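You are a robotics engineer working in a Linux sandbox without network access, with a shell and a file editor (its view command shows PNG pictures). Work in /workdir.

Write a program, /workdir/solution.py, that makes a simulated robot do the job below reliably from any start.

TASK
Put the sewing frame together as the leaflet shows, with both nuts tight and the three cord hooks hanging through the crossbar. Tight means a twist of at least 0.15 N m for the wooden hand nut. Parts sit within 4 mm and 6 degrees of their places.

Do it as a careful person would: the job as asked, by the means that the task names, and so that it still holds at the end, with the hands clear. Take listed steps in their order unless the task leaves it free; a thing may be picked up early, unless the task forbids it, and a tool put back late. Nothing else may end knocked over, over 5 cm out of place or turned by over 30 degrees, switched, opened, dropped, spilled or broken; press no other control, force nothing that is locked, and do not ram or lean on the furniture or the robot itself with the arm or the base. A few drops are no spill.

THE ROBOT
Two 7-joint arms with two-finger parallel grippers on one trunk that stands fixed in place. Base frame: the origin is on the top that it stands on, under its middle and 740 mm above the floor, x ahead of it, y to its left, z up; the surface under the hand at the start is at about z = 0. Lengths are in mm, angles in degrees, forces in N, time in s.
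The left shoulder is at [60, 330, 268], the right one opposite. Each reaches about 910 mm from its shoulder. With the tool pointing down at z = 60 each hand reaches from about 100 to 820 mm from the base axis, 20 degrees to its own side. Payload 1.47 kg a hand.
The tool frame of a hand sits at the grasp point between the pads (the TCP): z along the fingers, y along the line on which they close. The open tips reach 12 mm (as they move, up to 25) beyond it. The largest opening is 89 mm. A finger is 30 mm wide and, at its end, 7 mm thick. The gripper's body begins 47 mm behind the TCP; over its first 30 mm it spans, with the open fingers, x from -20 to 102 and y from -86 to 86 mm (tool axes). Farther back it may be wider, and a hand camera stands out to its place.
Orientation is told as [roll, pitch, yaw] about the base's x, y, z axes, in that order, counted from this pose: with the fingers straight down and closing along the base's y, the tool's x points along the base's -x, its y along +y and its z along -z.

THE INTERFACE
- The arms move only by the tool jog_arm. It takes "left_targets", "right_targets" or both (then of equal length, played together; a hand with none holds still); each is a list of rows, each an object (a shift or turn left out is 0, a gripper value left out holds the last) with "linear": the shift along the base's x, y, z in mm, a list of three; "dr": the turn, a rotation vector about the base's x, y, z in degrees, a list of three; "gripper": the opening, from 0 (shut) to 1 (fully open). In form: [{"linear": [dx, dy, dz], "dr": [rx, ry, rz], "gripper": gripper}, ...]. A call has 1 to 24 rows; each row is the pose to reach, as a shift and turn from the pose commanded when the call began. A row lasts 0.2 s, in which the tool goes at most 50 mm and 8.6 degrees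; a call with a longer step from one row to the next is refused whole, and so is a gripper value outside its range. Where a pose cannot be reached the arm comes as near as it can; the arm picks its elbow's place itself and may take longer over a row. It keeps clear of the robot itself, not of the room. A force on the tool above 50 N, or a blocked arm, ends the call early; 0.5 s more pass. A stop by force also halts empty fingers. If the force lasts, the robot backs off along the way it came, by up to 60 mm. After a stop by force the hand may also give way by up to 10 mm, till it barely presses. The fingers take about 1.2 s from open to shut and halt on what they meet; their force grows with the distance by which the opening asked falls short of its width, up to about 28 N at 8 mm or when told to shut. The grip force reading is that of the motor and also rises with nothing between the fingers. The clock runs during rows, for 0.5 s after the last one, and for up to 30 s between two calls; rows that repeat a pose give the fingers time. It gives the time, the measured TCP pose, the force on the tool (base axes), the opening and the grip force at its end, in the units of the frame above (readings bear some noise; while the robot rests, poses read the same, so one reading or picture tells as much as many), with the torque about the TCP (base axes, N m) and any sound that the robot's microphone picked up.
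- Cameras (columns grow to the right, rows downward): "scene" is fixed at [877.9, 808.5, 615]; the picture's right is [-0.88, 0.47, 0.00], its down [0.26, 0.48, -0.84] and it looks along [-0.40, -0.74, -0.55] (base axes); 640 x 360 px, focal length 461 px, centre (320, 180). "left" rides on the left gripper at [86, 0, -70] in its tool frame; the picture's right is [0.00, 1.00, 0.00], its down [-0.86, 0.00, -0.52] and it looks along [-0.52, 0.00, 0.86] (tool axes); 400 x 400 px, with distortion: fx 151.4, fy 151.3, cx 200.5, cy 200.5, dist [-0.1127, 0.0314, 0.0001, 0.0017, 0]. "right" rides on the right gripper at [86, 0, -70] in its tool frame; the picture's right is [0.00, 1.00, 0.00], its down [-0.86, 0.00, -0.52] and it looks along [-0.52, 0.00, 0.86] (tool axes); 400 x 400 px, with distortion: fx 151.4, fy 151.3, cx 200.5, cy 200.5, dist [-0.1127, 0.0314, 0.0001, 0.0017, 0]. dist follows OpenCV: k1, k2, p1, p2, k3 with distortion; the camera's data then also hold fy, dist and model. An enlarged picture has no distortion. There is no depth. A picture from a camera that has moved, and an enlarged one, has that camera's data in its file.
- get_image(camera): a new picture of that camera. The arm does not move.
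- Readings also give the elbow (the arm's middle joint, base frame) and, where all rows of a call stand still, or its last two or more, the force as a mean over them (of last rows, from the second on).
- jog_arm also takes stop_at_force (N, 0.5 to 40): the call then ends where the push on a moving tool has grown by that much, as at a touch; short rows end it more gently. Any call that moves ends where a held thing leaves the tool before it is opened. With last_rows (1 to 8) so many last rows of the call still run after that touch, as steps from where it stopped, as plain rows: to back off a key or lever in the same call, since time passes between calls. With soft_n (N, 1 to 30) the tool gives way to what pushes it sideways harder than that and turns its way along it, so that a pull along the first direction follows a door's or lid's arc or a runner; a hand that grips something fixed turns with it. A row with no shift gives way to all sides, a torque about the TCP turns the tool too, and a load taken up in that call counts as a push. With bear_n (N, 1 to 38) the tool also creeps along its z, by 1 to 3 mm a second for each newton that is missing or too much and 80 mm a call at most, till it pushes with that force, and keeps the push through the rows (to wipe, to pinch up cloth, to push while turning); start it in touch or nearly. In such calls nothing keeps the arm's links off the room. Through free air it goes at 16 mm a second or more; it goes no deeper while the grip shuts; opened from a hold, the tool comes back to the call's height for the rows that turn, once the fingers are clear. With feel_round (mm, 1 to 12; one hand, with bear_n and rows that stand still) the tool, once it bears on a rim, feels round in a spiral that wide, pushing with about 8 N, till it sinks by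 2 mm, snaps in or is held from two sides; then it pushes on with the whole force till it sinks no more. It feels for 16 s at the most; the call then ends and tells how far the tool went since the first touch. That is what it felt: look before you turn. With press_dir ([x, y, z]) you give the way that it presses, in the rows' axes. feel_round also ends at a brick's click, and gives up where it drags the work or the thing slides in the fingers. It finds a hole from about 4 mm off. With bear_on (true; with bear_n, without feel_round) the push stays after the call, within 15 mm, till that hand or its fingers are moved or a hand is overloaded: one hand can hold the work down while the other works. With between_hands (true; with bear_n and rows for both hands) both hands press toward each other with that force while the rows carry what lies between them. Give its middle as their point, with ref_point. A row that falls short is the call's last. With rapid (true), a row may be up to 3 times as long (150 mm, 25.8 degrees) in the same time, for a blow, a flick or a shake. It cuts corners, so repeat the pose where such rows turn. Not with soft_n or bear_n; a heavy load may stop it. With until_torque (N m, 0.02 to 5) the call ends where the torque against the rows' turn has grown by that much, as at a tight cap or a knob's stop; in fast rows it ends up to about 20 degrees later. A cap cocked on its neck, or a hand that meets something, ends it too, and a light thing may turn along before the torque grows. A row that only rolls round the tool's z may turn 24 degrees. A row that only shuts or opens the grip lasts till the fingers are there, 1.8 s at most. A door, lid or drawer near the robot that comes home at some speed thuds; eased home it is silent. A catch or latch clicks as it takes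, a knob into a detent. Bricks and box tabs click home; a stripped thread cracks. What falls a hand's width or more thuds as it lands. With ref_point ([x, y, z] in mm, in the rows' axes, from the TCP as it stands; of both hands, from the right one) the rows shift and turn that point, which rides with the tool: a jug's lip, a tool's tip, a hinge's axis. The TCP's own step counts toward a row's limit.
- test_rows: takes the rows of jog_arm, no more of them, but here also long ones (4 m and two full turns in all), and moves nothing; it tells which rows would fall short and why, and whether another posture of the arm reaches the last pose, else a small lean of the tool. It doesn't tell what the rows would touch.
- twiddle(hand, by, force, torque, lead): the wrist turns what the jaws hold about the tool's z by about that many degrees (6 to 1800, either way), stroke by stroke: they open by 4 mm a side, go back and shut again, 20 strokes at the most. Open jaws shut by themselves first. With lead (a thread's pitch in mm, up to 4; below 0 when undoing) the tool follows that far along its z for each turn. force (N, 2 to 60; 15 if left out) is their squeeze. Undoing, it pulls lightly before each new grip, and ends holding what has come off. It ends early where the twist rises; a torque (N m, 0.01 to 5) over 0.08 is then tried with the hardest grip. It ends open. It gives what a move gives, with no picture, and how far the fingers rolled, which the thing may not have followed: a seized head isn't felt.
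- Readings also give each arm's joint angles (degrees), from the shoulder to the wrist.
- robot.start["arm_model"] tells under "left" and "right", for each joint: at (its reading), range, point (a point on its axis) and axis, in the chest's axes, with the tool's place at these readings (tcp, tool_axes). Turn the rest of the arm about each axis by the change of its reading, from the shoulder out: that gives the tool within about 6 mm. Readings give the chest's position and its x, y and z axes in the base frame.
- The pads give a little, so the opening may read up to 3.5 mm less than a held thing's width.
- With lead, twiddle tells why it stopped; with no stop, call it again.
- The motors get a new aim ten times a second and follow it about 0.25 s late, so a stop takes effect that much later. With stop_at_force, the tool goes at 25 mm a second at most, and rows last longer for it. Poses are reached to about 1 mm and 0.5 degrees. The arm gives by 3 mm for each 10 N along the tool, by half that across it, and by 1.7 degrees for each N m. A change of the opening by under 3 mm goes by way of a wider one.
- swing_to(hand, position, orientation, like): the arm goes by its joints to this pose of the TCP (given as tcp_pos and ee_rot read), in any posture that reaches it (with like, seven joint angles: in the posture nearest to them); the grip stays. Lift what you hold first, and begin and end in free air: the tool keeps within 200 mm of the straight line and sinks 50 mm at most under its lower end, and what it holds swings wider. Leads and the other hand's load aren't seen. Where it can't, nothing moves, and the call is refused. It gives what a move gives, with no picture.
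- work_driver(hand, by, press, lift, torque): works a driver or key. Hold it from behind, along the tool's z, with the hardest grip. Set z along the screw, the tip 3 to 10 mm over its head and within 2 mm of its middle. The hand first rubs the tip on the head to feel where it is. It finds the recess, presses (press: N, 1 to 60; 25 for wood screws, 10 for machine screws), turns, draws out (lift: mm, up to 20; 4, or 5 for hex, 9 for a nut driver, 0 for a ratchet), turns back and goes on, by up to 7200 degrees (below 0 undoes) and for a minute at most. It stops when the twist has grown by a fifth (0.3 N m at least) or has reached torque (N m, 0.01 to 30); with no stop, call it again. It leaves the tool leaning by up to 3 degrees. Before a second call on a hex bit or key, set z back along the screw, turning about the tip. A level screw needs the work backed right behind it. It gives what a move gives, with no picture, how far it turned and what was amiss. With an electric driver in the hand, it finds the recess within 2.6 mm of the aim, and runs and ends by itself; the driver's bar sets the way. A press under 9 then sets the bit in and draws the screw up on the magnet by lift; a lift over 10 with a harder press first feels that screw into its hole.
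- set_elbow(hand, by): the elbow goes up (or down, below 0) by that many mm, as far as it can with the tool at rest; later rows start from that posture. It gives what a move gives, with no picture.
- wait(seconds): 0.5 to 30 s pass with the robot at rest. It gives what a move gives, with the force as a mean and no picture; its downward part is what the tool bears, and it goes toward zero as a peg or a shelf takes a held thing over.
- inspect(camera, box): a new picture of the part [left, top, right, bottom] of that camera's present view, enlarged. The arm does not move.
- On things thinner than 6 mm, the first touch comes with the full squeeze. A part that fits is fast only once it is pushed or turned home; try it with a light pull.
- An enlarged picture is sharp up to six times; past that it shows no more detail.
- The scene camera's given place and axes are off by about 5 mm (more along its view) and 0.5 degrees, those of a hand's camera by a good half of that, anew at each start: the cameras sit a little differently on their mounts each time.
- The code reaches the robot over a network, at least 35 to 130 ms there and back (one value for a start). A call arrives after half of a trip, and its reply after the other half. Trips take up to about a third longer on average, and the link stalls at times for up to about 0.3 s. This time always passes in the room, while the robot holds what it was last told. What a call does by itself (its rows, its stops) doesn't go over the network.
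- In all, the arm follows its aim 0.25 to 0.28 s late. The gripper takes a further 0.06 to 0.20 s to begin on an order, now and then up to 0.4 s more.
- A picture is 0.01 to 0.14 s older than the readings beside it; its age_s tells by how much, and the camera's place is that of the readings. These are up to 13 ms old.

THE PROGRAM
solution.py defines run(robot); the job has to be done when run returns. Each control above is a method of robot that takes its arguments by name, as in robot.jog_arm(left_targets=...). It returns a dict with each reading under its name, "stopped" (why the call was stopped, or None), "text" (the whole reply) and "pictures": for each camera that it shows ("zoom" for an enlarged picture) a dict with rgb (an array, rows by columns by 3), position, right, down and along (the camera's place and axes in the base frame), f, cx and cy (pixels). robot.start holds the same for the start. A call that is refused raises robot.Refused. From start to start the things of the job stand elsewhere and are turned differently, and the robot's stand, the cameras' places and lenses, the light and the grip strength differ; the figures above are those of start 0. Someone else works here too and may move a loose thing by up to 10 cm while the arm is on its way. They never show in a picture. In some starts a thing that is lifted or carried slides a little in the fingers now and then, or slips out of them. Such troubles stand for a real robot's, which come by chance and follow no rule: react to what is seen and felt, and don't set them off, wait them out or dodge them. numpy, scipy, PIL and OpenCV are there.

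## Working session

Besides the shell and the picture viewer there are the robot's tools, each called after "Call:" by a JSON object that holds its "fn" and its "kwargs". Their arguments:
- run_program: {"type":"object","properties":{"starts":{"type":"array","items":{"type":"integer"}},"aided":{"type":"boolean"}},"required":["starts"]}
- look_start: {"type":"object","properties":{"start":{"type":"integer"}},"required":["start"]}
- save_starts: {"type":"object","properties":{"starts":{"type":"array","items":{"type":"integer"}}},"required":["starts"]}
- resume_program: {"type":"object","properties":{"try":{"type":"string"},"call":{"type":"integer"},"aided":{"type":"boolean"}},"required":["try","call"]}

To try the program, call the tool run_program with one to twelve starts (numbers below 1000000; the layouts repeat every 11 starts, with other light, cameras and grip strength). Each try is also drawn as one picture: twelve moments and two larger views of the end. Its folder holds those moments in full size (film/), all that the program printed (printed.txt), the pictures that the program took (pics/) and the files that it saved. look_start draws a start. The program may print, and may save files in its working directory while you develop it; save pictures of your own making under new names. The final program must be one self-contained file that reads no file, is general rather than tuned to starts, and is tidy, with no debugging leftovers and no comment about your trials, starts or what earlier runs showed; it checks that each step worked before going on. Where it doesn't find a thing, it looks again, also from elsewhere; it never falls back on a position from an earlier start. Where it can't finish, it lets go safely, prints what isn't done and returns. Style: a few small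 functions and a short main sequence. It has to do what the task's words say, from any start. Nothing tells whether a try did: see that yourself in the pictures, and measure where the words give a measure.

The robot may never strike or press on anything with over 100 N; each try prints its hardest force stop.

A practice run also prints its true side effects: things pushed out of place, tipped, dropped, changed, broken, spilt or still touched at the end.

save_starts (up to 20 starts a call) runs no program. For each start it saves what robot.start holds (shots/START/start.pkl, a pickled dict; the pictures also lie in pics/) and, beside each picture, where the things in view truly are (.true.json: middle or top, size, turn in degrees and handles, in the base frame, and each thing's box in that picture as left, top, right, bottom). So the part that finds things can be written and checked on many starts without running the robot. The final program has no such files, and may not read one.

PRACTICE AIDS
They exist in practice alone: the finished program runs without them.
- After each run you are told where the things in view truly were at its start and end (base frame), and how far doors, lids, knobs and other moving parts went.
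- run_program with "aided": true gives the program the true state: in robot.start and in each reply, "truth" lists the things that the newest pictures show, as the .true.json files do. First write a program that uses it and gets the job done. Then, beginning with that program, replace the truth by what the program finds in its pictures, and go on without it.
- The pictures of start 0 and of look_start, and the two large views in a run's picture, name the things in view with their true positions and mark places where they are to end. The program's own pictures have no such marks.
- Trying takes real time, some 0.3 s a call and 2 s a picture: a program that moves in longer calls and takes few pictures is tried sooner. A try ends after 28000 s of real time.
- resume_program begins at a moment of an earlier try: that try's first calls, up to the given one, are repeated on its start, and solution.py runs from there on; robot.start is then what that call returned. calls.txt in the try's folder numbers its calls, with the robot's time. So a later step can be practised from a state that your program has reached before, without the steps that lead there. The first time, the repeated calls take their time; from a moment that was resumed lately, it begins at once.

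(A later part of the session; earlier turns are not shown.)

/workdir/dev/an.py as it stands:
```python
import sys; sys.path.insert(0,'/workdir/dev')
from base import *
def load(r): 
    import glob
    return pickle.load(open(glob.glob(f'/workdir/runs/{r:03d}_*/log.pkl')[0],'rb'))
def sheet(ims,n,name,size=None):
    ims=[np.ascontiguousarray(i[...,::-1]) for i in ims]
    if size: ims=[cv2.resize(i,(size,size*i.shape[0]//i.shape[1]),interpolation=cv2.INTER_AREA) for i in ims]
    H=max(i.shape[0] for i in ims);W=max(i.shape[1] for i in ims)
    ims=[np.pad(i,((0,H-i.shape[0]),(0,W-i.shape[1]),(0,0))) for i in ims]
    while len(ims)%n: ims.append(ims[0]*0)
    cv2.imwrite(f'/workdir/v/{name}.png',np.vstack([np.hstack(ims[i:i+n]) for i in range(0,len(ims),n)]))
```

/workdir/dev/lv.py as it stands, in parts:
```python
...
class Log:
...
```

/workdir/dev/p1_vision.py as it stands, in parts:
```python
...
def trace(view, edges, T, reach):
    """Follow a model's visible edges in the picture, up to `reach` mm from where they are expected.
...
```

Call:
{"fn": "run_program", "kwargs": {"starts": [0,1,2,3,4,5,6,7,8,9,10,11], "aided": true}}

```text
start 0: the program ran to its end; ended at 842 s after 355 calls; force stops 0; side effects: none; picture: runs/014_start0/film.png
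truly, at the start (base frame, mm): upright middle [388.0, -158.0, 121.0], turned 90.0 degrees; upright middle [388.0, -78.0, 121.0], turned 90.0 degrees; collar middle [513.0, -158.0, 18.0], turned 90.0 degrees; collar middle [513.0, -78.0, 18.0], turned 90.0 degrees; crossbar middle [538.0, 127.0, 27.0], turned 90.0 degrees; cord hook middle [353.0, 327.0, 57.0], turned 90.0 degrees; cord hook middle [353.0, 372.0, 57.0], turned 90.0 degrees; cord hook middle [353.0, 417.0, 57.0], turned 90.0 degrees; fence strip middle [538.0, 372.0, 23.0], turned 90.0 degrees; wooden hand nut middle [453.0, 332.0, 20.0], turned 90.0 degrees; wooden hand nut middle [453.0, 412.0, 20.0], turned 90.0 degrees; frame bed middle [398.0, 127.0, 30.0], turned 90.0 degrees; green work board middle [448.0, 127.0, 38.0], turned 90.0 degrees; leaflet middle [180.0, 4.0, 133.0], turned 90.0 degrees
truly, at the end (base frame, mm): upright middle [433.0, 15.0, 125.0], turned 89.0 degrees; upright middle [433.0, 239.0, 125.0], turned 89.0 degrees; collar middle [433.0, 16.0, 188.0], turned 89.0 degrees; collar middle [433.0, 239.0, 188.0], turned 35.0 degrees; crossbar middle [433.0, 127.0, 201.0], turned 90.0 degrees; cord hook middle [433.0, 76.0, 189.0], turned 90.0 degrees; cord hook middle [433.0, 127.0, 189.0], turned 89.0 degrees; cord hook middle [432.0, 177.0, 189.0], turned 90.0 degrees; fence strip middle [433.0, 127.0, 50.0], turned 90.0 degrees; wooden hand nut middle [433.0, 15.0, 216.0], turned 136.0 degrees; wooden hand nut middle [433.0, 239.0, 216.0], turned 77.0 degrees; frame bed middle [398.0, 127.0, 30.0], turned 90.0 degrees; green work board middle [448.0, 127.0, 38.0], turned 90.0 degrees
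end 841.7

start 1: the program ran to its end; ended at 817 s after 340 calls; force stops 0; side effects: none; picture: runs/014_start1/film.png
truly, at the start (base frame, mm): upright middle [388.0, -358.0, 121.0], turned 90.0 degrees; upright middle [388.0, -278.0, 121.0], turned 90.0 degrees; collar middle [513.0, -358.0, 18.0], turned 90.0 degrees; collar middle [513.0, -278.0, 18.0], turned 90.0 degrees; crossbar middle [538.0, -73.0, 27.0], turned 90.0 degrees; cord hook middle [353.0, 127.0, 57.0], turned 90.0 degrees; cord hook middle [353.0, 172.0, 57.0], turned 90.0 degrees; cord hook middle [353.0, 217.0, 57.0], turned 90.0 degrees; fence strip middle [538.0, 172.0, 23.0], turned 90.0 degrees; wooden hand nut middle [453.0, 132.0, 20.0], turned 90.0 degrees; wooden hand nut middle [453.0, 212.0, 20.0], turned 90.0 degrees; frame bed middle [398.0, -73.0, 30.0], turned 90.0 degrees; green work board middle [448.0, -73.0, 38.0], turned 90.0 degrees; leaflet middle [171.0, 26.0, 133.0], turned 90.0 degrees
truly, at the end (base frame, mm): upright middle [433.0, -185.0, 125.0], turned 89.0 degrees; upright middle [433.0, 39.0, 125.0], turned 89.0 degrees; collar middle [434.0, -185.0, 188.0], turned 88.0 degrees; collar middle [433.0, 40.0, 188.0], turned 88.0 degrees; crossbar middle [433.0, -73.0, 201.0], turned 90.0 degrees; cord hook middle [433.0, -123.0, 189.0], turned 87.0 degrees; cord hook middle [432.0, -73.0, 189.0], turned 88.0 degrees; cord hook middle [433.0, -23.0, 189.0], turned 89.0 degrees; fence strip middle [433.0, -72.0, 50.0], turned 90.0 degrees; wooden hand nut middle [433.0, -185.0, 216.0], turned 137.0 degrees; wooden hand nut middle [433.0, 39.0, 216.0], turned 76.0 degrees; blue paste cloth middle [267.0, 570.0, 27.0]; rag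 tray middle [163.0, 582.0, 7.0], turned 90.0 degrees
end 817.2

start 2: the program ran to its end; ended at 467 s after 244 calls; force stops 0; side effects: none; picture: runs/014_start2/film.png
truly, at the start (base frame, mm): upright middle [388.0, -258.0, 121.0], turned 90.0 degrees; upright middle [388.0, -178.0, 121.0], turned 90.0 degrees; collar middle [513.0, -258.0, 18.0], turned 90.0 degrees; collar middle [513.0, -178.0, 18.0], turned 90.0 degrees; crossbar middle [538.0, 27.0, 27.0], turned 90.0 degrees; cord hook middle [353.0, 227.0, 57.0], turned 90.0 degrees; cord hook middle [353.0, 272.0, 57.0], turned 90.0 degrees; cord hook middle [353.0, 317.0, 57.0], turned 90.0 degrees; fence strip middle [538.0, 272.0, 23.0], turned 90.0 degrees; wooden hand nut middle [453.0, 232.0, 20.0], turned 90.0 degrees; wooden hand nut middle [453.0, 312.0, 20.0], turned 90.0 degrees; frame bed middle [398.0, 27.0, 30.0], turned 90.0 degrees; leaflet middle [171.0, 10.0, 133.0], turned 87.0 degrees; green work board middle [448.0, 27.0, 38.0], turned 90.0 degrees
truly, at the end (base frame, mm): upright middle [434.0, -85.0, 125.0], turned 91.0 degrees; upright middle [433.0, 139.0, 125.0], turned 90.0 degrees; collar middle [433.0, -84.0, 189.0], turned 90.0 degrees; collar middle [433.0, 140.0, 189.0], turned 69.0 degrees; crossbar middle [433.0, 28.0, 201.0], turned 90.0 degrees; cord hook middle [353.0, 227.0, 57.0], turned 90.0 degrees; cord hook middle [353.0, 272.0, 57.0], turned 90.0 degrees; cord hook middle [353.0, 317.0, 57.0], turned 90.0 degrees; fence strip middle [433.0, 27.0, 50.0], turned 90.0 degrees; wooden hand nut middle [434.0, -85.0, 219.0], turned 15.0 degrees; wooden hand nut middle [453.0, 312.0, 20.0], turned 90.0 degrees; frame bed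 middle [398.0, 27.0, 30.0], turned 90.0 degrees; green work board middle [448.0, 27.0, 38.0], turned 90.0 degrees; leaflet middle [184.0, -16.0, 133.0], turned 85.0 degrees
the left hand did not get there: stopped in row 11 (left hand): the arm was blocked (upper arm on something outside); the commanded pose is now the measured one
the left hand did not get there: None
the left hand did not get there: None
ile "solution.py", line 1065, in carry_out
    raise Trouble("gave up")
<run_path>.Trouble: gave up

end 466.9

start 3: the program ran to its end; ended at 876 s after 371 calls; force stops 0; side effects: none; picture: runs/014_start3/film.png
truly, at the start (base frame, mm): upright middle [388.0, -258.0, 121.0], turned 90.0 degrees; upright middle [388.0, -178.0, 121.0], turned 90.0 degrees; collar middle [513.0, -258.0, 18.0], turned 90.0 degrees; collar middle [513.0, -178.0, 18.0], turned 90.0 degrees; crossbar middle [538.0, 27.0, 27.0], turned 90.0 degrees; cord hook middle [353.0, 227.0, 57.0], turned 90.0 degrees; cord hook middle [353.0, 272.0, 57.0], turned 90.0 degrees; cord hook middle [353.0, 317.0, 57.0], turned 90.0 degrees; fence strip middle [538.0, 272.0, 23.0], turned 90.0 degrees; wooden hand nut middle [453.0, 232.0, 20.0], turned 90.0 degrees; wooden hand nut middle [453.0, 312.0, 20.0], turned 90.0 degrees; frame bed middle [398.0, 27.0, 30.0], turned 90.0 degrees; leaflet middle [175.0, 22.0, 133.0], turned 90.0 degrees; green work board middle [448.0, 27.0, 38.0], turned 90.0 degrees
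truly, at the end (base frame, mm): upright middle [432.0, -84.0, 125.0], turned 89.0 degrees; upright middle [433.0, 140.0, 125.0], turned 88.0 degrees; collar middle [433.0, -84.0, 188.0], turned 80.0 degrees; collar middle [433.0, 140.0, 188.0], turned 89.0 degrees; crossbar middle [433.0, 27.0, 201.0], turned 90.0 degrees; cord hook middle [434.0, -22.0, 189.0], turned 90.0 degrees; cord hook middle [433.0, 28.0, 189.0], turned 82.0 degrees; cord hook middle [433.0, 78.0, 189.0], turned 90.0 degrees; fence strip middle [433.0, 27.0, 50.0], turned 90.0 degrees; wooden hand nut middle [432.0, -84.0, 216.0], turned 136.0 degrees; wooden hand nut middle [433.0, 140.0, 216.0], turned 76.0 degrees; blue paste cloth middle [268.0, 670.0, 27.0]
end 875.9

start 4: the program ran to its end; ended at 189 s after 122 calls; force stops 0; side effects: sewing fence is still touched; picture: runs/014_start4/film.png
truly, at the start (base frame, mm): upright middle [388.0, -258.0, 121.0], turned 90.0 degrees; upright middle [388.0, -178.0, 121.0], turned 90.0 degrees; collar middle [513.0, -258.0, 18.0], turned 90.0 degrees; collar middle [513.0, -178.0, 18.0], turned 90.0 degrees; crossbar middle [538.0, 27.0, 27.0], turned 90.0 degrees; cord hook middle [353.0, 227.0, 57.0], turned 90.0 degrees; cord hook middle [353.0, 272.0, 57.0], turned 90.0 degrees; cord hook middle [353.0, 317.0, 57.0], turned 90.0 degrees; fence strip middle [538.0, 272.0, 23.0], turned 90.0 degrees; wooden hand nut middle [453.0, 232.0, 20.0], turned 90.0 degrees; wooden hand nut middle [453.0, 312.0, 20.0], turned 90.0 degrees; frame bed middle [398.0, 27.0, 30.0], turned 90.0 degrees; leaflet middle [173.0, 7.0, 133.0], turned 91.0 degrees; green work board middle [448.0, 27.0, 38.0], turned 90.0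 degrees
truly, at the end (base frame, mm): upright middle [388.0, -258.0, 121.0], turned 90.0 degrees; upright middle [388.0, -178.0, 121.0], turned 90.0 degrees; collar middle [513.0, -258.0, 18.0], turned 90.0 degrees; collar middle [513.0, -178.0, 18.0], turned 90.0 degrees; crossbar middle [538.0, 27.0, 27.0], turned 90.0 degrees; cord hook middle [353.0, 227.0, 57.0], turned 90.0 degrees; cord hook middle [353.0, 272.0, 57.0], turned 90.0 degrees; cord hook middle [353.0, 317.0, 57.0], turned 90.0 degrees; fence strip middle [433.0, 29.0, 69.0], turned 90.0 degrees; wooden hand nut middle [453.0, 232.0, 20.0], turned 90.0 degrees; wooden hand nut middle [453.0, 312.0, 20.0], turned 90.0 degrees; frame bed middle [398.0, 27.0, 30.0], turned 90.0 degrees; green work board middle [448.0, 27.0, 38.0], turned 90.0 degrees; leaflet middle [173.0, 7.0, 133.0], turned 91.0 degrees
the fence strip does not go into its place
ion.py", line 1072, in recover
    raise Trouble("still holding")
<run_path>.Trouble: still holding

end 189.1

start 5: the program ran to its end; ended at 820 s after 341 calls; force stops 0; side effects: none; picture: runs/014_start5/film.png
truly, at the start (base frame, mm): upright middle [388.0, -358.0, 121.0], turned 90.0 degrees; upright middle [388.0, -278.0, 121.0], turned 90.0 degrees; collar middle [513.0, -358.0, 18.0], turned 90.0 degrees; collar middle [513.0, -278.0, 18.0], turned 90.0 degrees; crossbar middle [538.0, -73.0, 27.0], turned 90.0 degrees; cord hook middle [353.0, 127.0, 57.0], turned 90.0 degrees; cord hook middle [353.0, 172.0, 57.0], turned 90.0 degrees; cord hook middle [353.0, 217.0, 57.0], turned 90.0 degrees; fence strip middle [538.0, 172.0, 23.0], turned 90.0 degrees; wooden hand nut middle [453.0, 132.0, 20.0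], turned 90.0 degrees; wooden hand nut middle [453.0, 212.0, 20.0], turned 90.0 degrees; leaflet middle [185.0, 45.0, 133.0], turned 90.0 degrees; frame bed middle [398.0, -73.0, 30.0], turned 90.0 degrees; green work board middle [448.0, -73.0, 38.0], turned 90.0 degrees
truly, at the end (base frame, mm): upright middle [433.0, -184.0, 125.0], turned 89.0 degrees; upright middle [433.0, 39.0, 125.0], turned 88.0 degrees; collar middle [433.0, -184.0, 188.0], turned 88.0 degrees; collar middle [433.0, 39.0, 188.0], turned 90.0 degrees; crossbar middle [433.0, -73.0, 201.0], turned 90.0 degrees; cord hook middle [434.0, -123.0, 189.0], turned 91.0 degrees; cord hook middle [433.0, -71.0, 189.0], turned 91.0 degrees; cord hook middle [433.0, -24.0, 189.0], turned 91.0 degrees; fence strip middle [433.0, -72.0, 50.0], turned 90.0 degrees; wooden hand nut middle [433.0, -184.0, 216.0], turned 136.0 degrees; wooden hand nut middle [433.0, 39.0, 216.0], turned 76.0 degrees; blue paste cloth middle [267.0, 570.0, 27.0]; rag tray middle [163.0, 582.0, 7.0], turned 90.0 degrees; frame bed middle [398.0, -72.0, 30.0], turned 90.0 degrees
end 819.5

start 6: the program ran to its end; ended at 118 s after 60 calls; force stops 0; side effects: none; picture: runs/014_start6/film.png
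truly, at the start (base frame, mm): upright middle [388.0, -258.0, 121.0], turned 90.0 degrees; upright middle [388.0, -178.0, 121.0], turned 90.0 degrees; collar middle [513.0, -258.0, 18.0], turned 90.0 degrees; collar middle [513.0, -178.0, 18.0], turned 90.0 degrees; crossbar middle [538.0, 27.0, 27.0], turned 90.0 degrees; cord hook middle [353.0, 227.0, 57.0], turned 90.0 degrees; cord hook middle [353.0, 272.0, 57.0], turned 90.0 degrees; cord hook middle [353.0, 317.0, 57.0], turned 90.0 degrees; fence strip middle [538.0, 272.0, 23.0], turned 90.0 degrees; wooden hand nut middle [453.0, 232.0, 20.0], turned 90.0 degrees; wooden hand nut middle [453.0, 312.0, 20.0], turned 90.0 degrees; frame bed middle [398.0, 27.0, 30.0], turned 90.0 degrees; green work board middle [448.0, 27.0, 38.0], turned 90.0 degrees; leaflet middle [168.0, 15.0, 133.0], turned 93.0 degrees
truly, at the end (base frame, mm): upright middle [388.0, -258.0, 121.0], turned 90.0 degrees; upright middle [388.0, -178.0, 121.0], turned 90.0 degrees; collar middle [513.0, -258.0, 18.0], turned 90.0 degrees; collar middle [513.0, -178.0, 18.0], turned 90.0 degrees; crossbar middle [538.0, 27.0, 27.0], turned 90.0 degrees; cord hook middle [353.0, 227.0, 57.0], turned 90.0 degrees; cord hook middle [353.0, 272.0, 57.0], turned 90.0 degrees; cord hook middle [353.0, 317.0, 57.0], turned 90.0 degrees; fence strip middle [499.0, 47.0, 23.0], turned 90.0 degrees; wooden hand nut middle [453.0, 232.0, 20.0], turned 90.0 degrees; wooden hand nut middle [453.0, 312.0, 20.0], turned 90.0 degrees; green work board middle [448.0, 27.0, 38.0], turned 90.0 degrees; frame bed middle [398.0, 27.0, 30.0], turned 90.0 degrees; leaflet middle [168.0, 15.0, 133.0], turned 93.0 degrees
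the fence strip slipped out of the fingers
pped in row 1 (left hand): the held thing left the tool; the commanded pose is now the measured one

end 117.8

start 7: the program ran to its end; ended at 843 s after 350 calls; force stops 0; side effects: none; picture: runs/014_start7/film.png
truly, at the start (base frame, mm): upright middle [388.0, -358.0, 121.0], turned 90.0 degrees; upright middle [388.0, -278.0, 121.0], turned 90.0 degrees; collar middle [513.0, -358.0, 18.0], turned 90.0 degrees; collar middle [513.0, -278.0, 18.0], turned 90.0 degrees; crossbar middle [538.0, -73.0, 27.0], turned 90.0 degrees; cord hook middle [353.0, 127.0, 57.0], turned 90.0 degrees; cord hook middle [353.0, 172.0, 57.0], turned 90.0 degrees; cord hook middle [353.0, 217.0, 57.0], turned 90.0 degrees; fence strip middle [538.0, 172.0, 23.0], turned 90.0 degrees; wooden hand nut middle [453.0, 132.0, 20.0], turned 90.0 degrees; wooden hand nut middle [453.0, 212.0, 20.0], turned 90.0 degrees; leaflet middle [161.0, 40.0, 133.0], turned 89.0 degrees; frame bed middle [398.0, -73.0, 30.0], turned 90.0 degrees; green work board middle [448.0, -73.0, 38.0], turned 90.0 degrees
truly, at the end (base frame, mm): upright middle [433.0, -185.0, 125.0], turned 90.0 degrees; upright middle [432.0, 39.0, 125.0], turned 89.0 degrees; collar middle [434.0, -185.0, 188.0], turned 89.0 degrees; collar middle [433.0, 39.0, 188.0], turned 44.0 degrees; crossbar middle [433.0, -73.0, 201.0], turned 90.0 degrees; cord hook middle [434.0, -123.0, 189.0], turned 91.0 degrees; cord hook middle [433.0, -73.0, 189.0], turned 89.0 degrees; cord hook middle [433.0, -25.0, 189.0], turned 94.0 degrees; fence strip middle [433.0, -73.0, 50.0], turned 90.0 degrees; wooden hand nut middle [433.0, -185.0, 216.0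], turned 136.0 degrees; wooden hand nut middle [432.0, 39.0, 216.0], turned 75.0 degrees; blue paste cloth middle [268.0, 570.0, 27.0]; rag tray middle [163.0, 582.0, 7.0], turned 90.0 degrees; frame bed middle [398.0, -73.0, 30.0], turned 90.0 degrees
the fence strip slipped out of the fingers
end 843.1

start 8: the program ran to its end; ended at 815 s after 326 calls; force stops 0; side effects: none; picture: runs/014_start8/film.png
truly, at the start (base frame, mm): upright middle [388.0, -358.0, 121.0], turned 90.0 degrees; upright middle [388.0, -278.0, 121.0], turned 90.0 degrees; collar middle [513.0, -358.0, 18.0], turned 90.0 degrees; collar middle [513.0, -278.0, 18.0], turned 90.0 degrees; crossbar middle [538.0, -73.0, 27.0], turned 90.0 degrees; cord hook middle [353.0, 127.0, 57.0], turned 90.0 degrees; cord hook middle [353.0, 172.0, 57.0], turned 90.0 degrees; cord hook middle [353.0, 217.0, 57.0], turned 90.0 degrees; fence strip middle [538.0, 172.0, 23.0], turned 90.0 degrees; wooden hand nut middle [453.0, 132.0, 20.0], turned 90.0 degrees; wooden hand nut middle [453.0, 212.0, 20.0], turned 90.0 degrees; frame bed middle [398.0, -73.0, 30.0], turned 90.0 degrees; green work board middle [448.0, -73.0, 38.0], turned 90.0 degrees; leaflet middle [159.0, -23.0, 133.0], turned 90.0 degrees
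truly, at the end (base frame, mm): upright middle [433.0, -185.0, 125.0], turned 89.0 degrees; upright middle [433.0, 39.0, 125.0], turned 88.0 degrees; collar middle [434.0, -185.0, 188.0], turned 88.0 degrees; collar middle [433.0, 39.0, 188.0], turned 87.0 degrees; crossbar middle [433.0, -73.0, 201.0], turned 90.0 degrees; cord hook middle [433.0, -123.0, 189.0], turned 92.0 degrees; cord hook middle [434.0, -73.0, 189.0], turned 91.0 degrees; cord hook middle [434.0, -24.0, 189.0], turned 91.0 degrees; fence strip middle [433.0, -73.0, 50.0], turned 90.0 degrees; wooden hand nut middle [433.0, -185.0, 216.0], turned 134.0 degrees; wooden hand nut middle [433.0, 39.0, 216.0], turned 75.0 degrees; blue paste cloth middle [267.0, 570.0, 27.0]; rag tray middle [163.0, 582.0, 7.0], turned 90.0 degrees
end 815.1

start 9: the program ran to its end; ended at 839 s after 348 calls; force stops 0; side effects: none; picture: runs/014_start9/film.png
truly, at the start (base frame, mm): upright middle [388.0, -258.0, 121.0], turned 90.0 degrees; upright middle [388.0, -178.0, 121.0], turned 90.0 degrees; collar middle [513.0, -258.0, 18.0], turned 90.0 degrees; collar middle [513.0, -178.0, 18.0], turned 90.0 degrees; crossbar middle [538.0, 27.0, 27.0], turned 90.0 degrees; cord hook middle [353.0, 227.0, 57.0], turned 90.0 degrees; cord hook middle [353.0, 272.0, 57.0], turned 90.0 degrees; cord hook middle [353.0, 317.0, 57.0], turned 90.0 degrees; fence strip middle [538.0, 272.0, 23.0], turned 90.0 degrees; wooden hand nut middle [453.0, 232.0, 20.0], turned 90.0 degrees; wooden hand nut middle [453.0, 312.0, 20.0], turned 90.0 degrees; frame bed middle [398.0, 27.0, 30.0], turned 90.0 degrees; green work board middle [448.0, 27.0, 38.0], turned 90.0 degrees; leaflet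 middle [181.0, 45.0, 133.0], turned 90.0 degrees
truly, at the end (base frame, mm): upright middle [431.0, -85.0, 125.0], turned 89.0 degrees; upright middle [433.0, 139.0, 125.0], turned 88.0 degrees; collar middle [432.0, -85.0, 188.0], turned 88.0 degrees; collar middle [433.0, 139.0, 188.0], turned 89.0 degrees; crossbar middle [432.0, 27.0, 201.0], turned 89.0 degrees; cord hook middle [433.0, -23.0, 189.0], turned 91.0 degrees; cord hook middle [431.0, 26.0, 189.0], turned 77.0 degrees; cord hook middle [433.0, 78.0, 189.0], turned 93.0 degrees; fence strip middle [433.0, 27.0, 50.0], turned 90.0 degrees; wooden hand nut middle [431.0, -85.0, 216.0], turned 136.0 degrees; wooden hand nut middle [433.0, 139.0, 216.0], turned 76.0 degrees; blue paste cloth middle [268.0, 670.0, 27.0]
end 839.2

start 10: the program ran to its end; ended at 881 s after 377 calls; force stops 0; side effects: none; picture: runs/014_start10/film.png
truly, at the start (base frame, mm): upright middle [388.0, -158.0, 121.0], turned 90.0 degrees; upright middle [388.0, -78.0, 121.0], turned 90.0 degrees; collar middle [513.0, -158.0, 18.0], turned 90.0 degrees; collar middle [513.0, -78.0, 18.0], turned 90.0 degrees; crossbar middle [538.0, 127.0, 27.0], turned 90.0 degrees; cord hook middle [353.0, 327.0, 57.0], turned 90.0 degrees; cord hook middle [353.0, 372.0, 57.0], turned 90.0 degrees; cord hook middle [353.0, 417.0, 57.0], turned 90.0 degrees; fence strip middle [538.0, 372.0, 23.0], turned 90.0 degrees; wooden hand nut middle [453.0, 332.0, 20.0], turned 90.0 degrees; wooden hand nut middle [453.0, 412.0, 20.0], turned 90.0 degrees; frame bed middle [398.0, 127.0, 30.0], turned 90.0 degrees; green work board middle [448.0, 127.0, 38.0], turned 90.0 degrees; leaflet middle [174.0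, 23.0, 133.0], turned 91.0 degrees
truly, at the end (base frame, mm): upright middle [433.0, 15.0, 125.0], turned 89.0 degrees; upright middle [434.0, 239.0, 125.0], turned 88.0 degrees; collar middle [434.0, 15.0, 188.0], turned 89.0 degrees; collar middle [433.0, 238.0, 188.0], turned 90.0 degrees; crossbar middle [433.0, 127.0, 201.0], turned 90.0 degrees; cord hook middle [433.0, 77.0, 189.0], turned 88.0 degrees; cord hook middle [432.0, 124.0, 189.0], turned 89.0 degrees; cord hook middle [434.0, 178.0, 189.0], turned 91.0 degrees; fence strip middle [434.0, 127.0, 50.0], turned 90.0 degrees; wooden hand nut middle [433.0, 15.0, 216.0], turned 77.0 degrees; wooden hand nut middle [434.0, 239.0, 216.0], turned 74.0 degrees; frame bed middle [399.0, 127.0, 30.0], turned 90.0 degrees; green work board middle [448.0, 127.0, 38.0], turned 90.0 degrees
end 880.8

start 11: the program ran to its end; ended at 55 s after 39 calls; force stops 0; side effects: none; picture: runs/014_start11/film.png
truly, at the start (base frame, mm): upright middle [388.0, -158.0, 121.0], turned 90.0 degrees; upright middle [388.0, -78.0, 121.0], turned 90.0 degrees; collar middle [513.0, -158.0, 18.0], turned 90.0 degrees; collar middle [513.0, -78.0, 18.0], turned 90.0 degrees; crossbar middle [538.0, 127.0, 27.0], turned 90.0 degrees; cord hook middle [353.0, 327.0, 57.0], turned 90.0 degrees; cord hook middle [353.0, 372.0, 57.0], turned 90.0 degrees; cord hook middle [353.0, 417.0, 57.0], turned 90.0 degrees; fence strip middle [538.0, 372.0, 23.0], turned 90.0 degrees; wooden hand nut middle [453.0, 332.0, 20.0], turned 90.0 degrees; wooden hand nut middle [453.0, 412.0, 20.0], turned 90.0 degrees; frame bed middle [398.0, 127.0, 30.0], turned 90.0 degrees; green work board middle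 [448.0, 127.0, 38.0], turned 90.0 degrees; leaflet middle [180.0, 4.0, 133.0], turned 90.0 degrees
truly, at the end (base frame, mm): upright middle [388.0, -158.0, 121.0], turned 90.0 degrees; upright middle [388.0, -78.0, 121.0], turned 90.0 degrees; collar middle [513.0, -158.0, 18.0], turned 90.0 degrees; collar middle [513.0, -78.0, 18.0], turned 90.0 degrees; crossbar middle [538.0, 127.0, 27.0], turned 90.0 degrees; cord hook middle [353.0, 327.0, 57.0], turned 90.0 degrees; cord hook middle [353.0, 372.0, 57.0], turned 90.0 degrees; cord hook middle [353.0, 417.0, 57.0], turned 90.0 degrees; fence strip middle [538.0, 372.0, 23.0], turned 90.0 degrees; wooden hand nut middle [453.0, 332.0, 20.0], turned 90.0 degrees; wooden hand nut middle [453.0, 412.0, 20.0], turned 90.0 degrees; frame bed middle [398.0, 127.0, 30.0], turned 90.0 degrees; green work board middle [448.0, 127.0, 38.0], turned 90.0 degrees
rvey
    raise Trouble("not found: " + ", ".join(missing))
<run_path>.Trouble: not found: cord hook

end 54.8
```

```bash
cd /workdir; for s in 0 1 2 3 4 5 6 7 8 9 10 11; do echo "--- $s"; python - $s <<'E'
import sys,re,numpy as np
for l in open(f'/workdir/runs/014_start{sys.argv[1]}/trace.txt'):
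    m=re.search(r'(grasp|inplace) .* ([\d.]+) moved \[(.*?)\]',l)
    big=m and (float(m.group(2))<0.45 or np.abs(np.array(m.group(3).split(),float)[:3]).max()>2.5 or np.abs(np.array(m.group(3).split(),float)[3:]).max()>4)
    s=re.search(r'seat .*? ([\d.-]+) \[(.*?)\]',l)
    big=big or s and (float(s.group(1))<0.4 or np.abs(np.array(s.group(2).split(),float)[:3]).max()>2)
    if big or re.search('TROUBLE|MISS|False|left the tool|leant|blocked|sound|REFUSED| 120 ',l) and not l.startswith(('<run',' '*4+'raise')): print(l.rstrip()[:190])
E
done
```

```text
--- 0
 529.7 c253 v93 grasp hand nut 0.67 moved [-1.1 -0.3 -2.8  0.   0.1  0. ] w 33.5 yaw -0.1 TRUE-est [ 0.8 -1.1  0.4] yaw 0.0 tilt 0
 764.6 c305 v102 inplace cord hook 0.71 moved [-12.3  -0.1   5.   -0.   -6.2   0. ] w 19.8 yaw -0.5 TRUE-est [0.4 8.4 4.7] yaw 0.0 tilt 0
 797.2 c325 v109 inplace cord hook 0.78 moved [-9.2 -0.3  3.5 -0.  -4.9  0. ] w 19.2 yaw -0.5 TRUE-est [0.8 6.9 3.3] yaw -1.0 tilt 0
 834.0 c350 v116 inplace cord hook 0.7 moved [-7.7 -0.3  3.1 -0.  -4.   0. ] w 19.4 yaw -0.3 TRUE-est [1.3 4.9 2.5] yaw 0.0 tilt 1
--- 1
 740.5 c292 v102 inplace cord hook 0.78 moved [-10.8   0.    4.2   0.   -6.1  -0. ] w 20.0 yaw -0.0 TRUE-est [-0.3  7.4  3.8] yaw -3.0 tilt 1
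 776.6 c315 v109 inplace cord hook 0.77 moved [-12.4  -0.1   4.9  -0.   -6.8   0. ] w 19.6 yaw -0.5 TRUE-est [ 0.3 10.2  4.8] yaw -2.0 tilt 0
 808.8 c335 v116 inplace cord hook 0.78 moved [-12.4  -0.1   4.9  -0.   -6.7   0. ] w 19.7 yaw -0.1 TRUE-est [-0.5  9.8  4.6] yaw -1.0 tilt 0
--- 2
 122.1 c74 v40 inplace fence strip 0.83 moved [-3.3 -0.2 21.1 -0.  -5.4  0. ] w 12.1 yaw 0.1 TRUE-est [ 0.4  2.9 20.9] yaw 0.0 tilt 0
 243.9 c167 v72 MISS r collar 15 [ 515.1 -261.6   12. ] -0.0
 246.4 c169 v73 sight r collar 120 [ 569.2 -205.    12. ] -0.0
 324.9 c222 v92 grasp hand nut 0.75 moved [-1.4  0.3 -4.7  0.  -2.2 -0.1] w 33.6 yaw 60.1 TRUE-est [2.5 0.1 0.8] yaw 60.0 tilt 1
 461.2 c239 v94    . jog l [] [432.2, -85.9, 234.1] F [0.0, 0.4, -0.3] stopped in row 11 (left hand): the arm was blocked (upper arm on something outside); the commanded pose is now the meas
 461.2 c239 v94 TROUBLE the left hand did not get there: stopped in row 11 (left hand): the arm was blocked (upper arm on something outside); the commanded pose is now the measured one
 462.6 c240 v94    . jog l [] [431.6, -87.1, 300.1] F [0.0, -0.7, -0.1] None {'the left upper arm leant on something, up to 27 N': '', 'hardest press of base, trunk or arm so far': '60 N', '
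 463.9 c241 v94    . jog l [] [429.1, -45.9, 304.2] F [0.1, 0.9, -0.4] None {'the left upper arm leant on something, up to 40 N': '', 'hardest press of base, trunk or arm so far': '60 N', 's
 463.9 c241 v94 TROUBLE the left hand did not get there: None
 465.9 c243 v94 TROUBLE the left hand did not get there: None
 466.9 c244 v94 TROUBLE gave up
--- 3
  12.0 c14 v8 MISS l stand 20 [332.5 259.9  12. ] 0.1
 218.4 c139 v62 inplace upright 0.42 moved [-3.   0.1 -0.8 -0.1 -1.8  0. ] w 11.4 yaw -0.1 TRUE-est [-2.2 -0.8 -0.6] yaw 2.0 tilt 2
 794.4 c320 v109 inplace cord hook 0.68 moved [-9.3 -0.1  4.2 -0.  -4.6  0. ] w 19.5 yaw 0.7 TRUE-est [-0.4  5.9  3.7] yaw 0.0 tilt 0
 797.2 c323 v110 seat cord hook 0.83 [ 0.9 -0.1 -2.6  0.   0.2  0.1] TRUE-est [0.1 0.2 1.6] yaw 0.0 tilt 0
 833.4 c345 v116 inplace cord hook 0.68 moved [-7.7 -0.1  3.2 -0.  -4.3  0. ] w 19.1 yaw 0.5 TRUE-est [-0.5  5.6  3.2] yaw -7.0 tilt 0
 868.0 c366 v123 inplace cord hook 0.7 moved [-6.2 -0.1  2.8 -0.  -3.   0. ] w 19.7 yaw 0.7 TRUE-est [-0.5  4.1  2.3] yaw 0.0 tilt 0
 870.7 c369 v124 seat cord hook 0.85 [-0.  -0.8 -2.2  0.1  0.1  0.1] TRUE-est [-0.5  0.5  1.2] yaw 0.0 tilt 0
--- 4
 124.9 c68 v36 inplace fence strip 0.62 moved [-2.9  0.2  1.9  0.  -6.4  0.1] w 12.0 yaw -0.3 TRUE-est [-1.2  0.9  2. ] yaw 0.0 tilt 0
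 140.1 c80 v38 lowered False 28.5
 141.9 c84 v41 grasp fence strip 0.54 moved [ 0.2 -0.  -1.2 -0.   9.6  0.1] w 12.0 yaw 0.0 TRUE-est [-0.5  2.9  1.3] yaw 0.0 tilt 9
 164.7 c101 v45 lowered False 23.5
 189.1 c122 v52 lowered False 21.2
 189.1 c122 v52 TROUBLE the fence strip does not go into its place
 189.1 c122 v52 TROUBLE still holding
--- 5
 190.4 c122 v57 grasp upright 0.58 moved [ 1.4 -0.1 -4.9 -0.1 -0.5 -0.2] w 11.3 yaw -0.1 TRUE-est [-2.   2.1 -5.1] yaw 0.0 tilt 0
 206.4 c134 v60 inplace upright 0.46 moved [-2.2  0.2  6.7 -0.1  0.  -0. ] w 11.3 yaw -0.3 TRUE-est [-0.9  1.2  1.7] yaw 1.0 tilt 1
 209.4 c138 v62 seat upright 0.49 [ 1.2 -0.3  4.1 -0.1 -0.5 -0. ] TRUE-est [-0.6  0.8 -4.1] yaw 1.0 tilt 0
 745.5 c295 v104 inplace cord hook 0.78 moved [-12.4   0.1   4.8   0.   -6.7  -0. ] w 19.6 yaw 0.4 TRUE-est [0.7 9.2 4.7] yaw 1.0 tilt 0
 777.1 c314 v111 inplace cord hook 0.79 moved [-10.9   0.    4.2   0.   -5.9  -0. ] w 19.4 yaw 0.4 TRUE-est [-0.2  9.1  4.1] yaw 0.0 tilt 0
 779.6 c317 v112 seat cord hook 0.8 [-0.3  0.6 -2.7  0.   0.   0.4] TRUE-est [0.3 2.  1.7] yaw 1.0 tilt 0
 811.1 c336 v118 inplace cord hook 0.78 moved [-10.8  -0.    4.3  -0.   -5.7   0. ] w 19.4 yaw 0.4 TRUE-est [0.5 8.1 4.1] yaw 1.0 tilt 0
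--- 6
 117.0 c59 v31 TROUBLE the fence strip slipped out of the fingers
 117.8 c60 v31    . jog l [] [495.3, 27.1, 110.7] F [0.2, -0.7, 0.7] stopped in row 1 (left hand): the held thing left the tool; the commanded pose is now the measured one
 117.8 c60 v31 TROUBLE the left hand did not get there: stopped in row 1 (left hand): the held thing left the tool; the commanded pose is now the measured one
--- 7
 109.0 c56 v31    . jog l [] [520.5, 82.4, 113.5] F [-2.0, -2.2, 0.6] stopped in row 7 (left hand): the held thing left the tool; the commanded pose is now the measured one
 109.0 c56 v31 TROUBLE the fence strip slipped out of the fingers
 523.4 c239 v95 MISS l hand nut 15 [456.8 211.7  12. ] -0.2
 526.0 c241 v96 sight l hand nut 120 [431.9 145.6  12. ] -2.3
 768.9 c304 v109 inplace cord hook 0.7 moved [-12.4   0.1   3.8   0.   -7.8  -0. ] w 19.4 yaw 0.5 TRUE-est [-0.3  9.2  4. ] yaw 1.0 tilt 0
 803.1 c326 v116 inplace cord hook 0.78 moved [-12.4   0.    5.2   0.   -6.4  -0. ] w 19.8 yaw 0.4 TRUE-est [-0.5  9.   4.9] yaw -1.0 tilt 0
 823.0 c339 v121 grasp cord hook 0.68 moved [ 0.  -0.1 -0.  -0.1 -0.2 12.8] w 19.3 yaw -12.6 TRUE-est [-0.1  0.5 -0.5] yaw -9.0 tilt 0
 834.7 c345 v123 inplace cord hook 0.66 moved [-6.2 -0.1  2.7 -0.  -3.3  0. ] w 19.3 yaw 0.2 TRUE-est [-1.   4.5  2.3] yaw 4.0 tilt 0
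--- 8
 503.3 c225 v91 MISS l hand nut 10 [452.2 211.8  12. ] -0.1
 505.0 c227 v92 MISS l hand nut 15 [452.2 211.8  12. ] -0.1
 507.6 c229 v93 sight l hand nut 120 [390.3 231.4  12. ] -6.4
 742.6 c283 v106 inplace cord hook 0.65 moved [-10.7  -0.2   4.   -0.   -6.1   0. ] w 20.0 yaw 0.5 TRUE-est [0.9 7.9 3.6] yaw 2.0 tilt 0
 776.0 c303 v113 inplace cord hook 0.68 moved [-10.7  -0.2   4.1  -0.   -5.9   0. ] w 19.6 yaw 0.4 TRUE-est [0.6 8.3 3.8] yaw 1.0 tilt 0
 806.5 c321 v120 inplace cord hook 0.73 moved [-9.2 -0.2  3.6 -0.  -4.9  0. ] w 19.2 yaw 0.1 TRUE-est [0.6 7.  3.2] yaw 1.0 tilt 0
--- 9
 199.3 c123 v58 inplace upright 0.59 moved [-3.   0.3 -0.3 -0.1 -1.   0. ] w 11.7 yaw 0.1 TRUE-est [-1.2 -0.6 -1.9] yaw 1.0 tilt 1
 512.5 c238 v89 seat hand nut 0.77 [-2.3 -0.2 -0.7 -0.9  0.8 45.6] TRUE-est [-0.6 -0.7  0.2] yaw 45.0 tilt 0
 757.1 c296 v102 inplace cord hook 0.79 moved [-12.4   0.1   4.3   0.   -7.   -0. ] w 19.4 yaw -0.5 TRUE-est [-0.4  9.4  4.6] yaw 1.0 tilt 0
 794.2 c319 v109 inplace cord hook 0.77 moved [-9.2 -0.1  3.3 -0.  -4.9  0. ] w 19.0 yaw -0.6 TRUE-est [-0.1  6.4  3.1] yaw -13.0 tilt 1
 796.9 c322 v110 seat cord hook 0.77 [-0.7 -2.1 -1.4  0.2 -0.1 -0.5] TRUE-est [-0.8  0.1  0.4] yaw -13.0 tilt 0
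 831.3 c343 v116 inplace cord hook 0.78 moved [-12.5   0.1   4.4   0.   -7.   -0. ] w 19.9 yaw -0.2 TRUE-est [-1.8  8.8  4. ] yaw 3.0 tilt 0
--- 10
 174.1 c111 v49 inplace upright 0.61 moved [-3.8 -0.5  1.6  0.1 -1.7 -0. ] w 11.6 yaw 0.3 TRUE-est [-1.2 -0.7 -0.1] yaw 0.0 tilt 2
 340.5 c224 v86 MISS l hand nut 10 [453.9 332.6  12. ] 0.1
 342.2 c226 v87 MISS l hand nut 15 [453.9 332.6  12. ] 0.1
 345.7 c228 v88 sight l hand nut 120 [544.6 332.   12. ] -3.8
 802.5 c328 v108 inplace cord hook 0.77 moved [-10.9  -0.    4.6  -0.   -5.9   0. ] w 19.7 yaw 0.3 TRUE-est [0.2 6.6 3.7] yaw -2.0 tilt 1
 838.0 c350 v115 inplace cord hook 0.75 moved [-12.4  -0.    5.4  -0.   -6.4   0. ] w 19.7 yaw 0.1 TRUE-est [-0.4  9.   4.9] yaw -1.0 tilt 1
 872.7 c372 v122 inplace cord hook 0.74 moved [-9.3 -0.3  4.1 -0.  -4.7  0. ] w 19.9 yaw 0.3 TRUE-est [-0.6  6.6  3.6] yaw 0.0 tilt 1
 875.7 c375 v123 seat cord hook 0.81 [-0.7  0.4 -2.4  0.1  0.   0.1] TRUE-est [-0.   0.7  1.4] yaw 1.0 tilt 0
--- 11
  54.8 c39 v27 TROUBLE not found: cord hook
```

```bash
cd /workdir; grep -A12 "==== fence" runs/014_start6/trace.txt | cut -c1-200 | head -8; echo; grep -A16 "==== fence" runs/014_start7/trace.txt | cut -c1-200| head -14; echo;  grep -A32 "==== fence" runs/014_start4/trace.txt | cut -c1-200; cd dev; python - <<'E'
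from lv import *
for s,t0,t1 in ((6,108,120),(7,102,112)):
    L=Log(14,s)
    for n,k,r in L.calls:
        if t0<r['time']<t1: print(s,r['time'],len(k.get('left_targets',[])),r['left_tcp_pos'],r['left_width'],r['left_gripper_force'],r['left_contact_force'],r['stopped'],[ (a,b) for a,b in r.items() if 'sound' in a or 'hear' in a])
E
```

```text
  98.3 c49 v29 ==== fence strip 0
 103.7 c51 v30 sight l fence strip 15 [538.6 271.2  12. ] 0.1
 106.9 c53 v31 sight l fence strip 10 [538.7 271.   12. ] 0.1
 117.0 c59 v31 TROUBLE the fence strip slipped out of the fingers
 117.8 c60 v31    . jog l [] [495.3, 27.1, 110.7] F [0.2, -0.7, 0.7] stopped in row 1 (left hand): the held thing left the tool; the commanded pose is now the measured one 
 117.8 c60 v31 TROUBLE the left hand did not get there: stopped in row 1 (left hand): the held thing left the tool; the commanded pose is now the measured one
 117.8 c60 v31 Traceback (most recent call last):
  File "solution.py", line 1061, in carry_out

  95.7 c49 v29 ==== fence strip 0
 100.8 c51 v30 sight l fence strip 15 [538.6 171.6  12. ] 0.2
 103.6 c53 v31 sight l fence strip 10 [538.5 171.4  12. ] 0.2
 109.0 c56 v31    . jog l [] [520.5, 82.4, 113.5] F [-2.0, -2.2, 0.6] stopped in row 7 (left hand): the held thing left the tool; the commanded pose is now the measured one 
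 109.0 c56 v31 TROUBLE the fence strip slipped out of the fingers
 116.1 c61 v34 sight l fence strip 15 [534.9 162.2  12. ] 0.8
 116.1 c61 v34 ==== fence strip 0
 123.5 c63 v35 sight l fence strip 15 [534.6 162.3  12. ] 0.8
 126.4 c65 v36 sight l fence strip 10 [534.5 162.3  12. ] 0.9
 138.1 c74 v37 sight l frame bed 8 [398.8 -73.8  12. ] 0.2
 138.1 c76 v39 grasp fence strip 0.64 moved [ 0.2 -0.2  0.  -0.   0.4 -0.3] w 11.8 yaw 1.2 TRUE-est [-0.3  1.3  0.7] yaw 1.0 tilt 1
 147.3 c81 v39    . jog l [5] [432.9, -72.4, 75.1] F [-0.4, -0.3, 1.2]  
 147.3 c83 v41 inplace fence strip 0.68 moved [-0.3  0.1 -0.   0.  -0.8  0. ] w 11.8 yaw 0.3 TRUE-est [-0.3  0.7  0.5] yaw 0.0 tilt 0
 147.3 c83 v41 lowered True -0.2

  98.2 c49 v29 ==== fence strip 0
 103.5 c51 v30 sight l fence strip 15 [538.9 272.6  12. ] -0.1
 106.4 c53 v31 sight l fence strip 10 [538.8 272.6  12. ] -0.1
 113.4 c57 v32 sight l frame bed 8 [399.   27.8  12. ] -0.2
 113.4 c59 v34 grasp fence strip 0.53 moved [ 0.2 -0.   0.   0.  -0.2  0. ] w 12.0 yaw -0.1 TRUE-est [-0.3 -0.   0.8] yaw 0.0 tilt 0
 124.9 c66 v34    . jog l [5] [433.1, 27.2, 75.5] F [-0.8, -1.0, 0.1]  
 124.9 c68 v36 inplace fence strip 0.62 moved [-2.9  0.2  1.9  0.  -6.4  0.1] w 12.0 yaw -0.3 TRUE-est [-1.2  0.9  2. ] yaw 0.0 tilt 0
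 135.0 c75 v36    . jog l [5] [433.1, 29.6, 79.4] F [-0.4, 0.3, 0.6]  
 136.3 c76 v36    . jog l [9] [433.1, 29.6, 79.4] F [-0.6, 0.2, 0.9]  
 137.8 c77 v36    . jog l [13] [433.1, 30.0, 79.4] F [-0.2, 0.0, 0.6]  
 137.8 c79 v38 inplace fence strip 0.51 moved [-0.1  0.1 -0.   0.   0.6  0. ] w 12.0 yaw -0.3 TRUE-est [-1.4  1.8  3.2] yaw 0.0 tilt 3
 140.1 c80 v38 lowered False 28.5
 141.9 c82 v39 sight l frame bed 8 [398.9  28.   12. ] -0.2
 141.9 c84 v41 grasp fence strip 0.54 moved [ 0.2 -0.  -1.2 -0.   9.6  0.1] w 12.0 yaw 0.0 TRUE-est [-0.5  2.9  1.3] yaw 0.0 tilt 9
 151.0 c89 v41    . jog l [5] [433.2, 31.8, 83.0] F [-0.2, 0.9, -0.1]  
 152.6 c90 v41    . jog l [9] [433.4, 31.1, 78.7] F [0.6, -0.2, 0.9]  
 154.4 c91 v41    . jog l [13] [433.4, 31.0, 78.7] F [0.0, 0.0, 0.8]  
 154.4 c93 v43 inplace fence strip 0.51 moved [ 1.  -0.1 -0.2  0.   3.7 -0. ] w 12.0 yaw -0.2 TRUE-est [-1.4  3.1  2.2] yaw 0.0 tilt 3
 159.6 c96 v43    . jog l [5] [432.4, 31.0, 78.8] F [-0.3, -1.0, 1.5]  
 161.0 c97 v43    . jog l [9] [432.7, 30.9, 78.8] F [0.0, -0.2, 0.4]  
 162.6 c98 v43    . jog l [13] [433.2, 30.6, 78.7] F [0.9, 0.4, 0.2]  
 162.6 c100 v45 inplace fence strip 0.59 moved [-0.2 -0.1  0.  -0.   0.2 -0.1] w 12.0 yaw -0.1 TRUE-est [-1.3  3.7  2.3] yaw 0.0 tilt 3
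 164.7 c101 v45 lowered False 23.5
 166.5 c103 v46 sight l frame bed 8 [398.8  27.9  12. ] -0.2
 166.5 c105 v48 grasp fence strip 0.57 moved [-0.6  0.  -0.   0.  -0.   0. ] w 12.0 yaw -0.2 TRUE-est [-1.1  4.3  1.6] yaw 0.0 tilt 1
 174.9 c109 v48    . jog l [5] [432.8, 33.2, 78.1] F [0.7, 0.6, -0.1]  
 176.2 c110 v48    . jog l [9] [433.1, 33.9, 77.8] F [-0.3, 0.5, 0.7]  
 177.7 c113 v50 inplace fence strip 0.55 moved [ 1.6 -0.1 -0.7  0.   3.2 -0.1] w 12.0 yaw -0.1 TRUE-est [-1.3  3.   2.4] yaw 0.0 tilt 3
 183.9 c117 v50    . jog l [5] [432.6, 31.6, 77.9] F [0.0, -0.2, -0.2]  
 185.3 c118 v50    . jog l [9] [432.1, 31.8, 77.9] F [-0.3, 1.1, 1.7]  
 187.0 c119 v50    . jog l [13] [432.9, 31.1, 77.6] F [-0.6, 0.1, 0.3]  
 187.0 c121 v52 inplace fence strip 0.58 moved [ 0.2 -0.1  0.  -0.  -0.2  0. ] w 12.0 yaw -0.1 TRUE-est [-0.3  3.4  2.2] yaw 0.0 tilt 3
 189.1 c122 v52 lowered False 21.2
6 109.1 5 [539.6, 272.8, 46.9] 29.9 0.1 [-0.5, -0.7, 0.9] None []
6 110.1 2 [537.6, 271.2, 47.9] 30.2 0.0 [0.0, -0.2, 0.3] None []
6 111.1 2 [537.8, 271.3, 47.8] 30.2 0.1 [0.1, -0.1, -0.3] None []
6 112.2 2 [538.2, 272.2, 49.1] 30.0 0.1 [0.6, -0.3, -0.5] None []
6 113.6 1 [538.2, 272.1, 49.0] 11.9 28.1 [0.2, 0.1, -0.7] None []
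6 117.0 14 [494.6, 27.6, 109.3] 0.1 21.0 [0.6, 0.3, 0.3] None []
6 117.8 8 [495.3, 27.1, 110.7] 0.1 21.0 [0.2, -0.7, 0.7] stopped in row 1 (left hand): the held thing left the tool; the commanded pose is now the measured one []
7 103.6 5 [538.0, 171.8, 63.1] 29.3 0.1 [-0.2, 1.2, 0.4] None []
7 105.7 5 [537.8, 171.9, 49.0] 29.3 0.0 [0.8, 0.1, 0.4] None []
7 107.0 1 [537.9, 171.9, 49.0] 11.9 24.4 [-0.1, 0.3, 0.1] None []
7 109.0 14 [520.5, 82.4, 113.5] 0.1 19.6 [-2.0, -2.2, 0.6] stopped in row 7 (left hand): the held thing left the tool; the commanded pose is now the measured one []
7 111.1 8 [521.9, 86.5, 300.8] 0.1 19.3 [-0.3, 0.7, 0.6] None []
```

```bash
cd /workdir/dev; python lv.py 14 4 33 34 35 36 37 38 40 41 42 43
```

```text
(no output)
```

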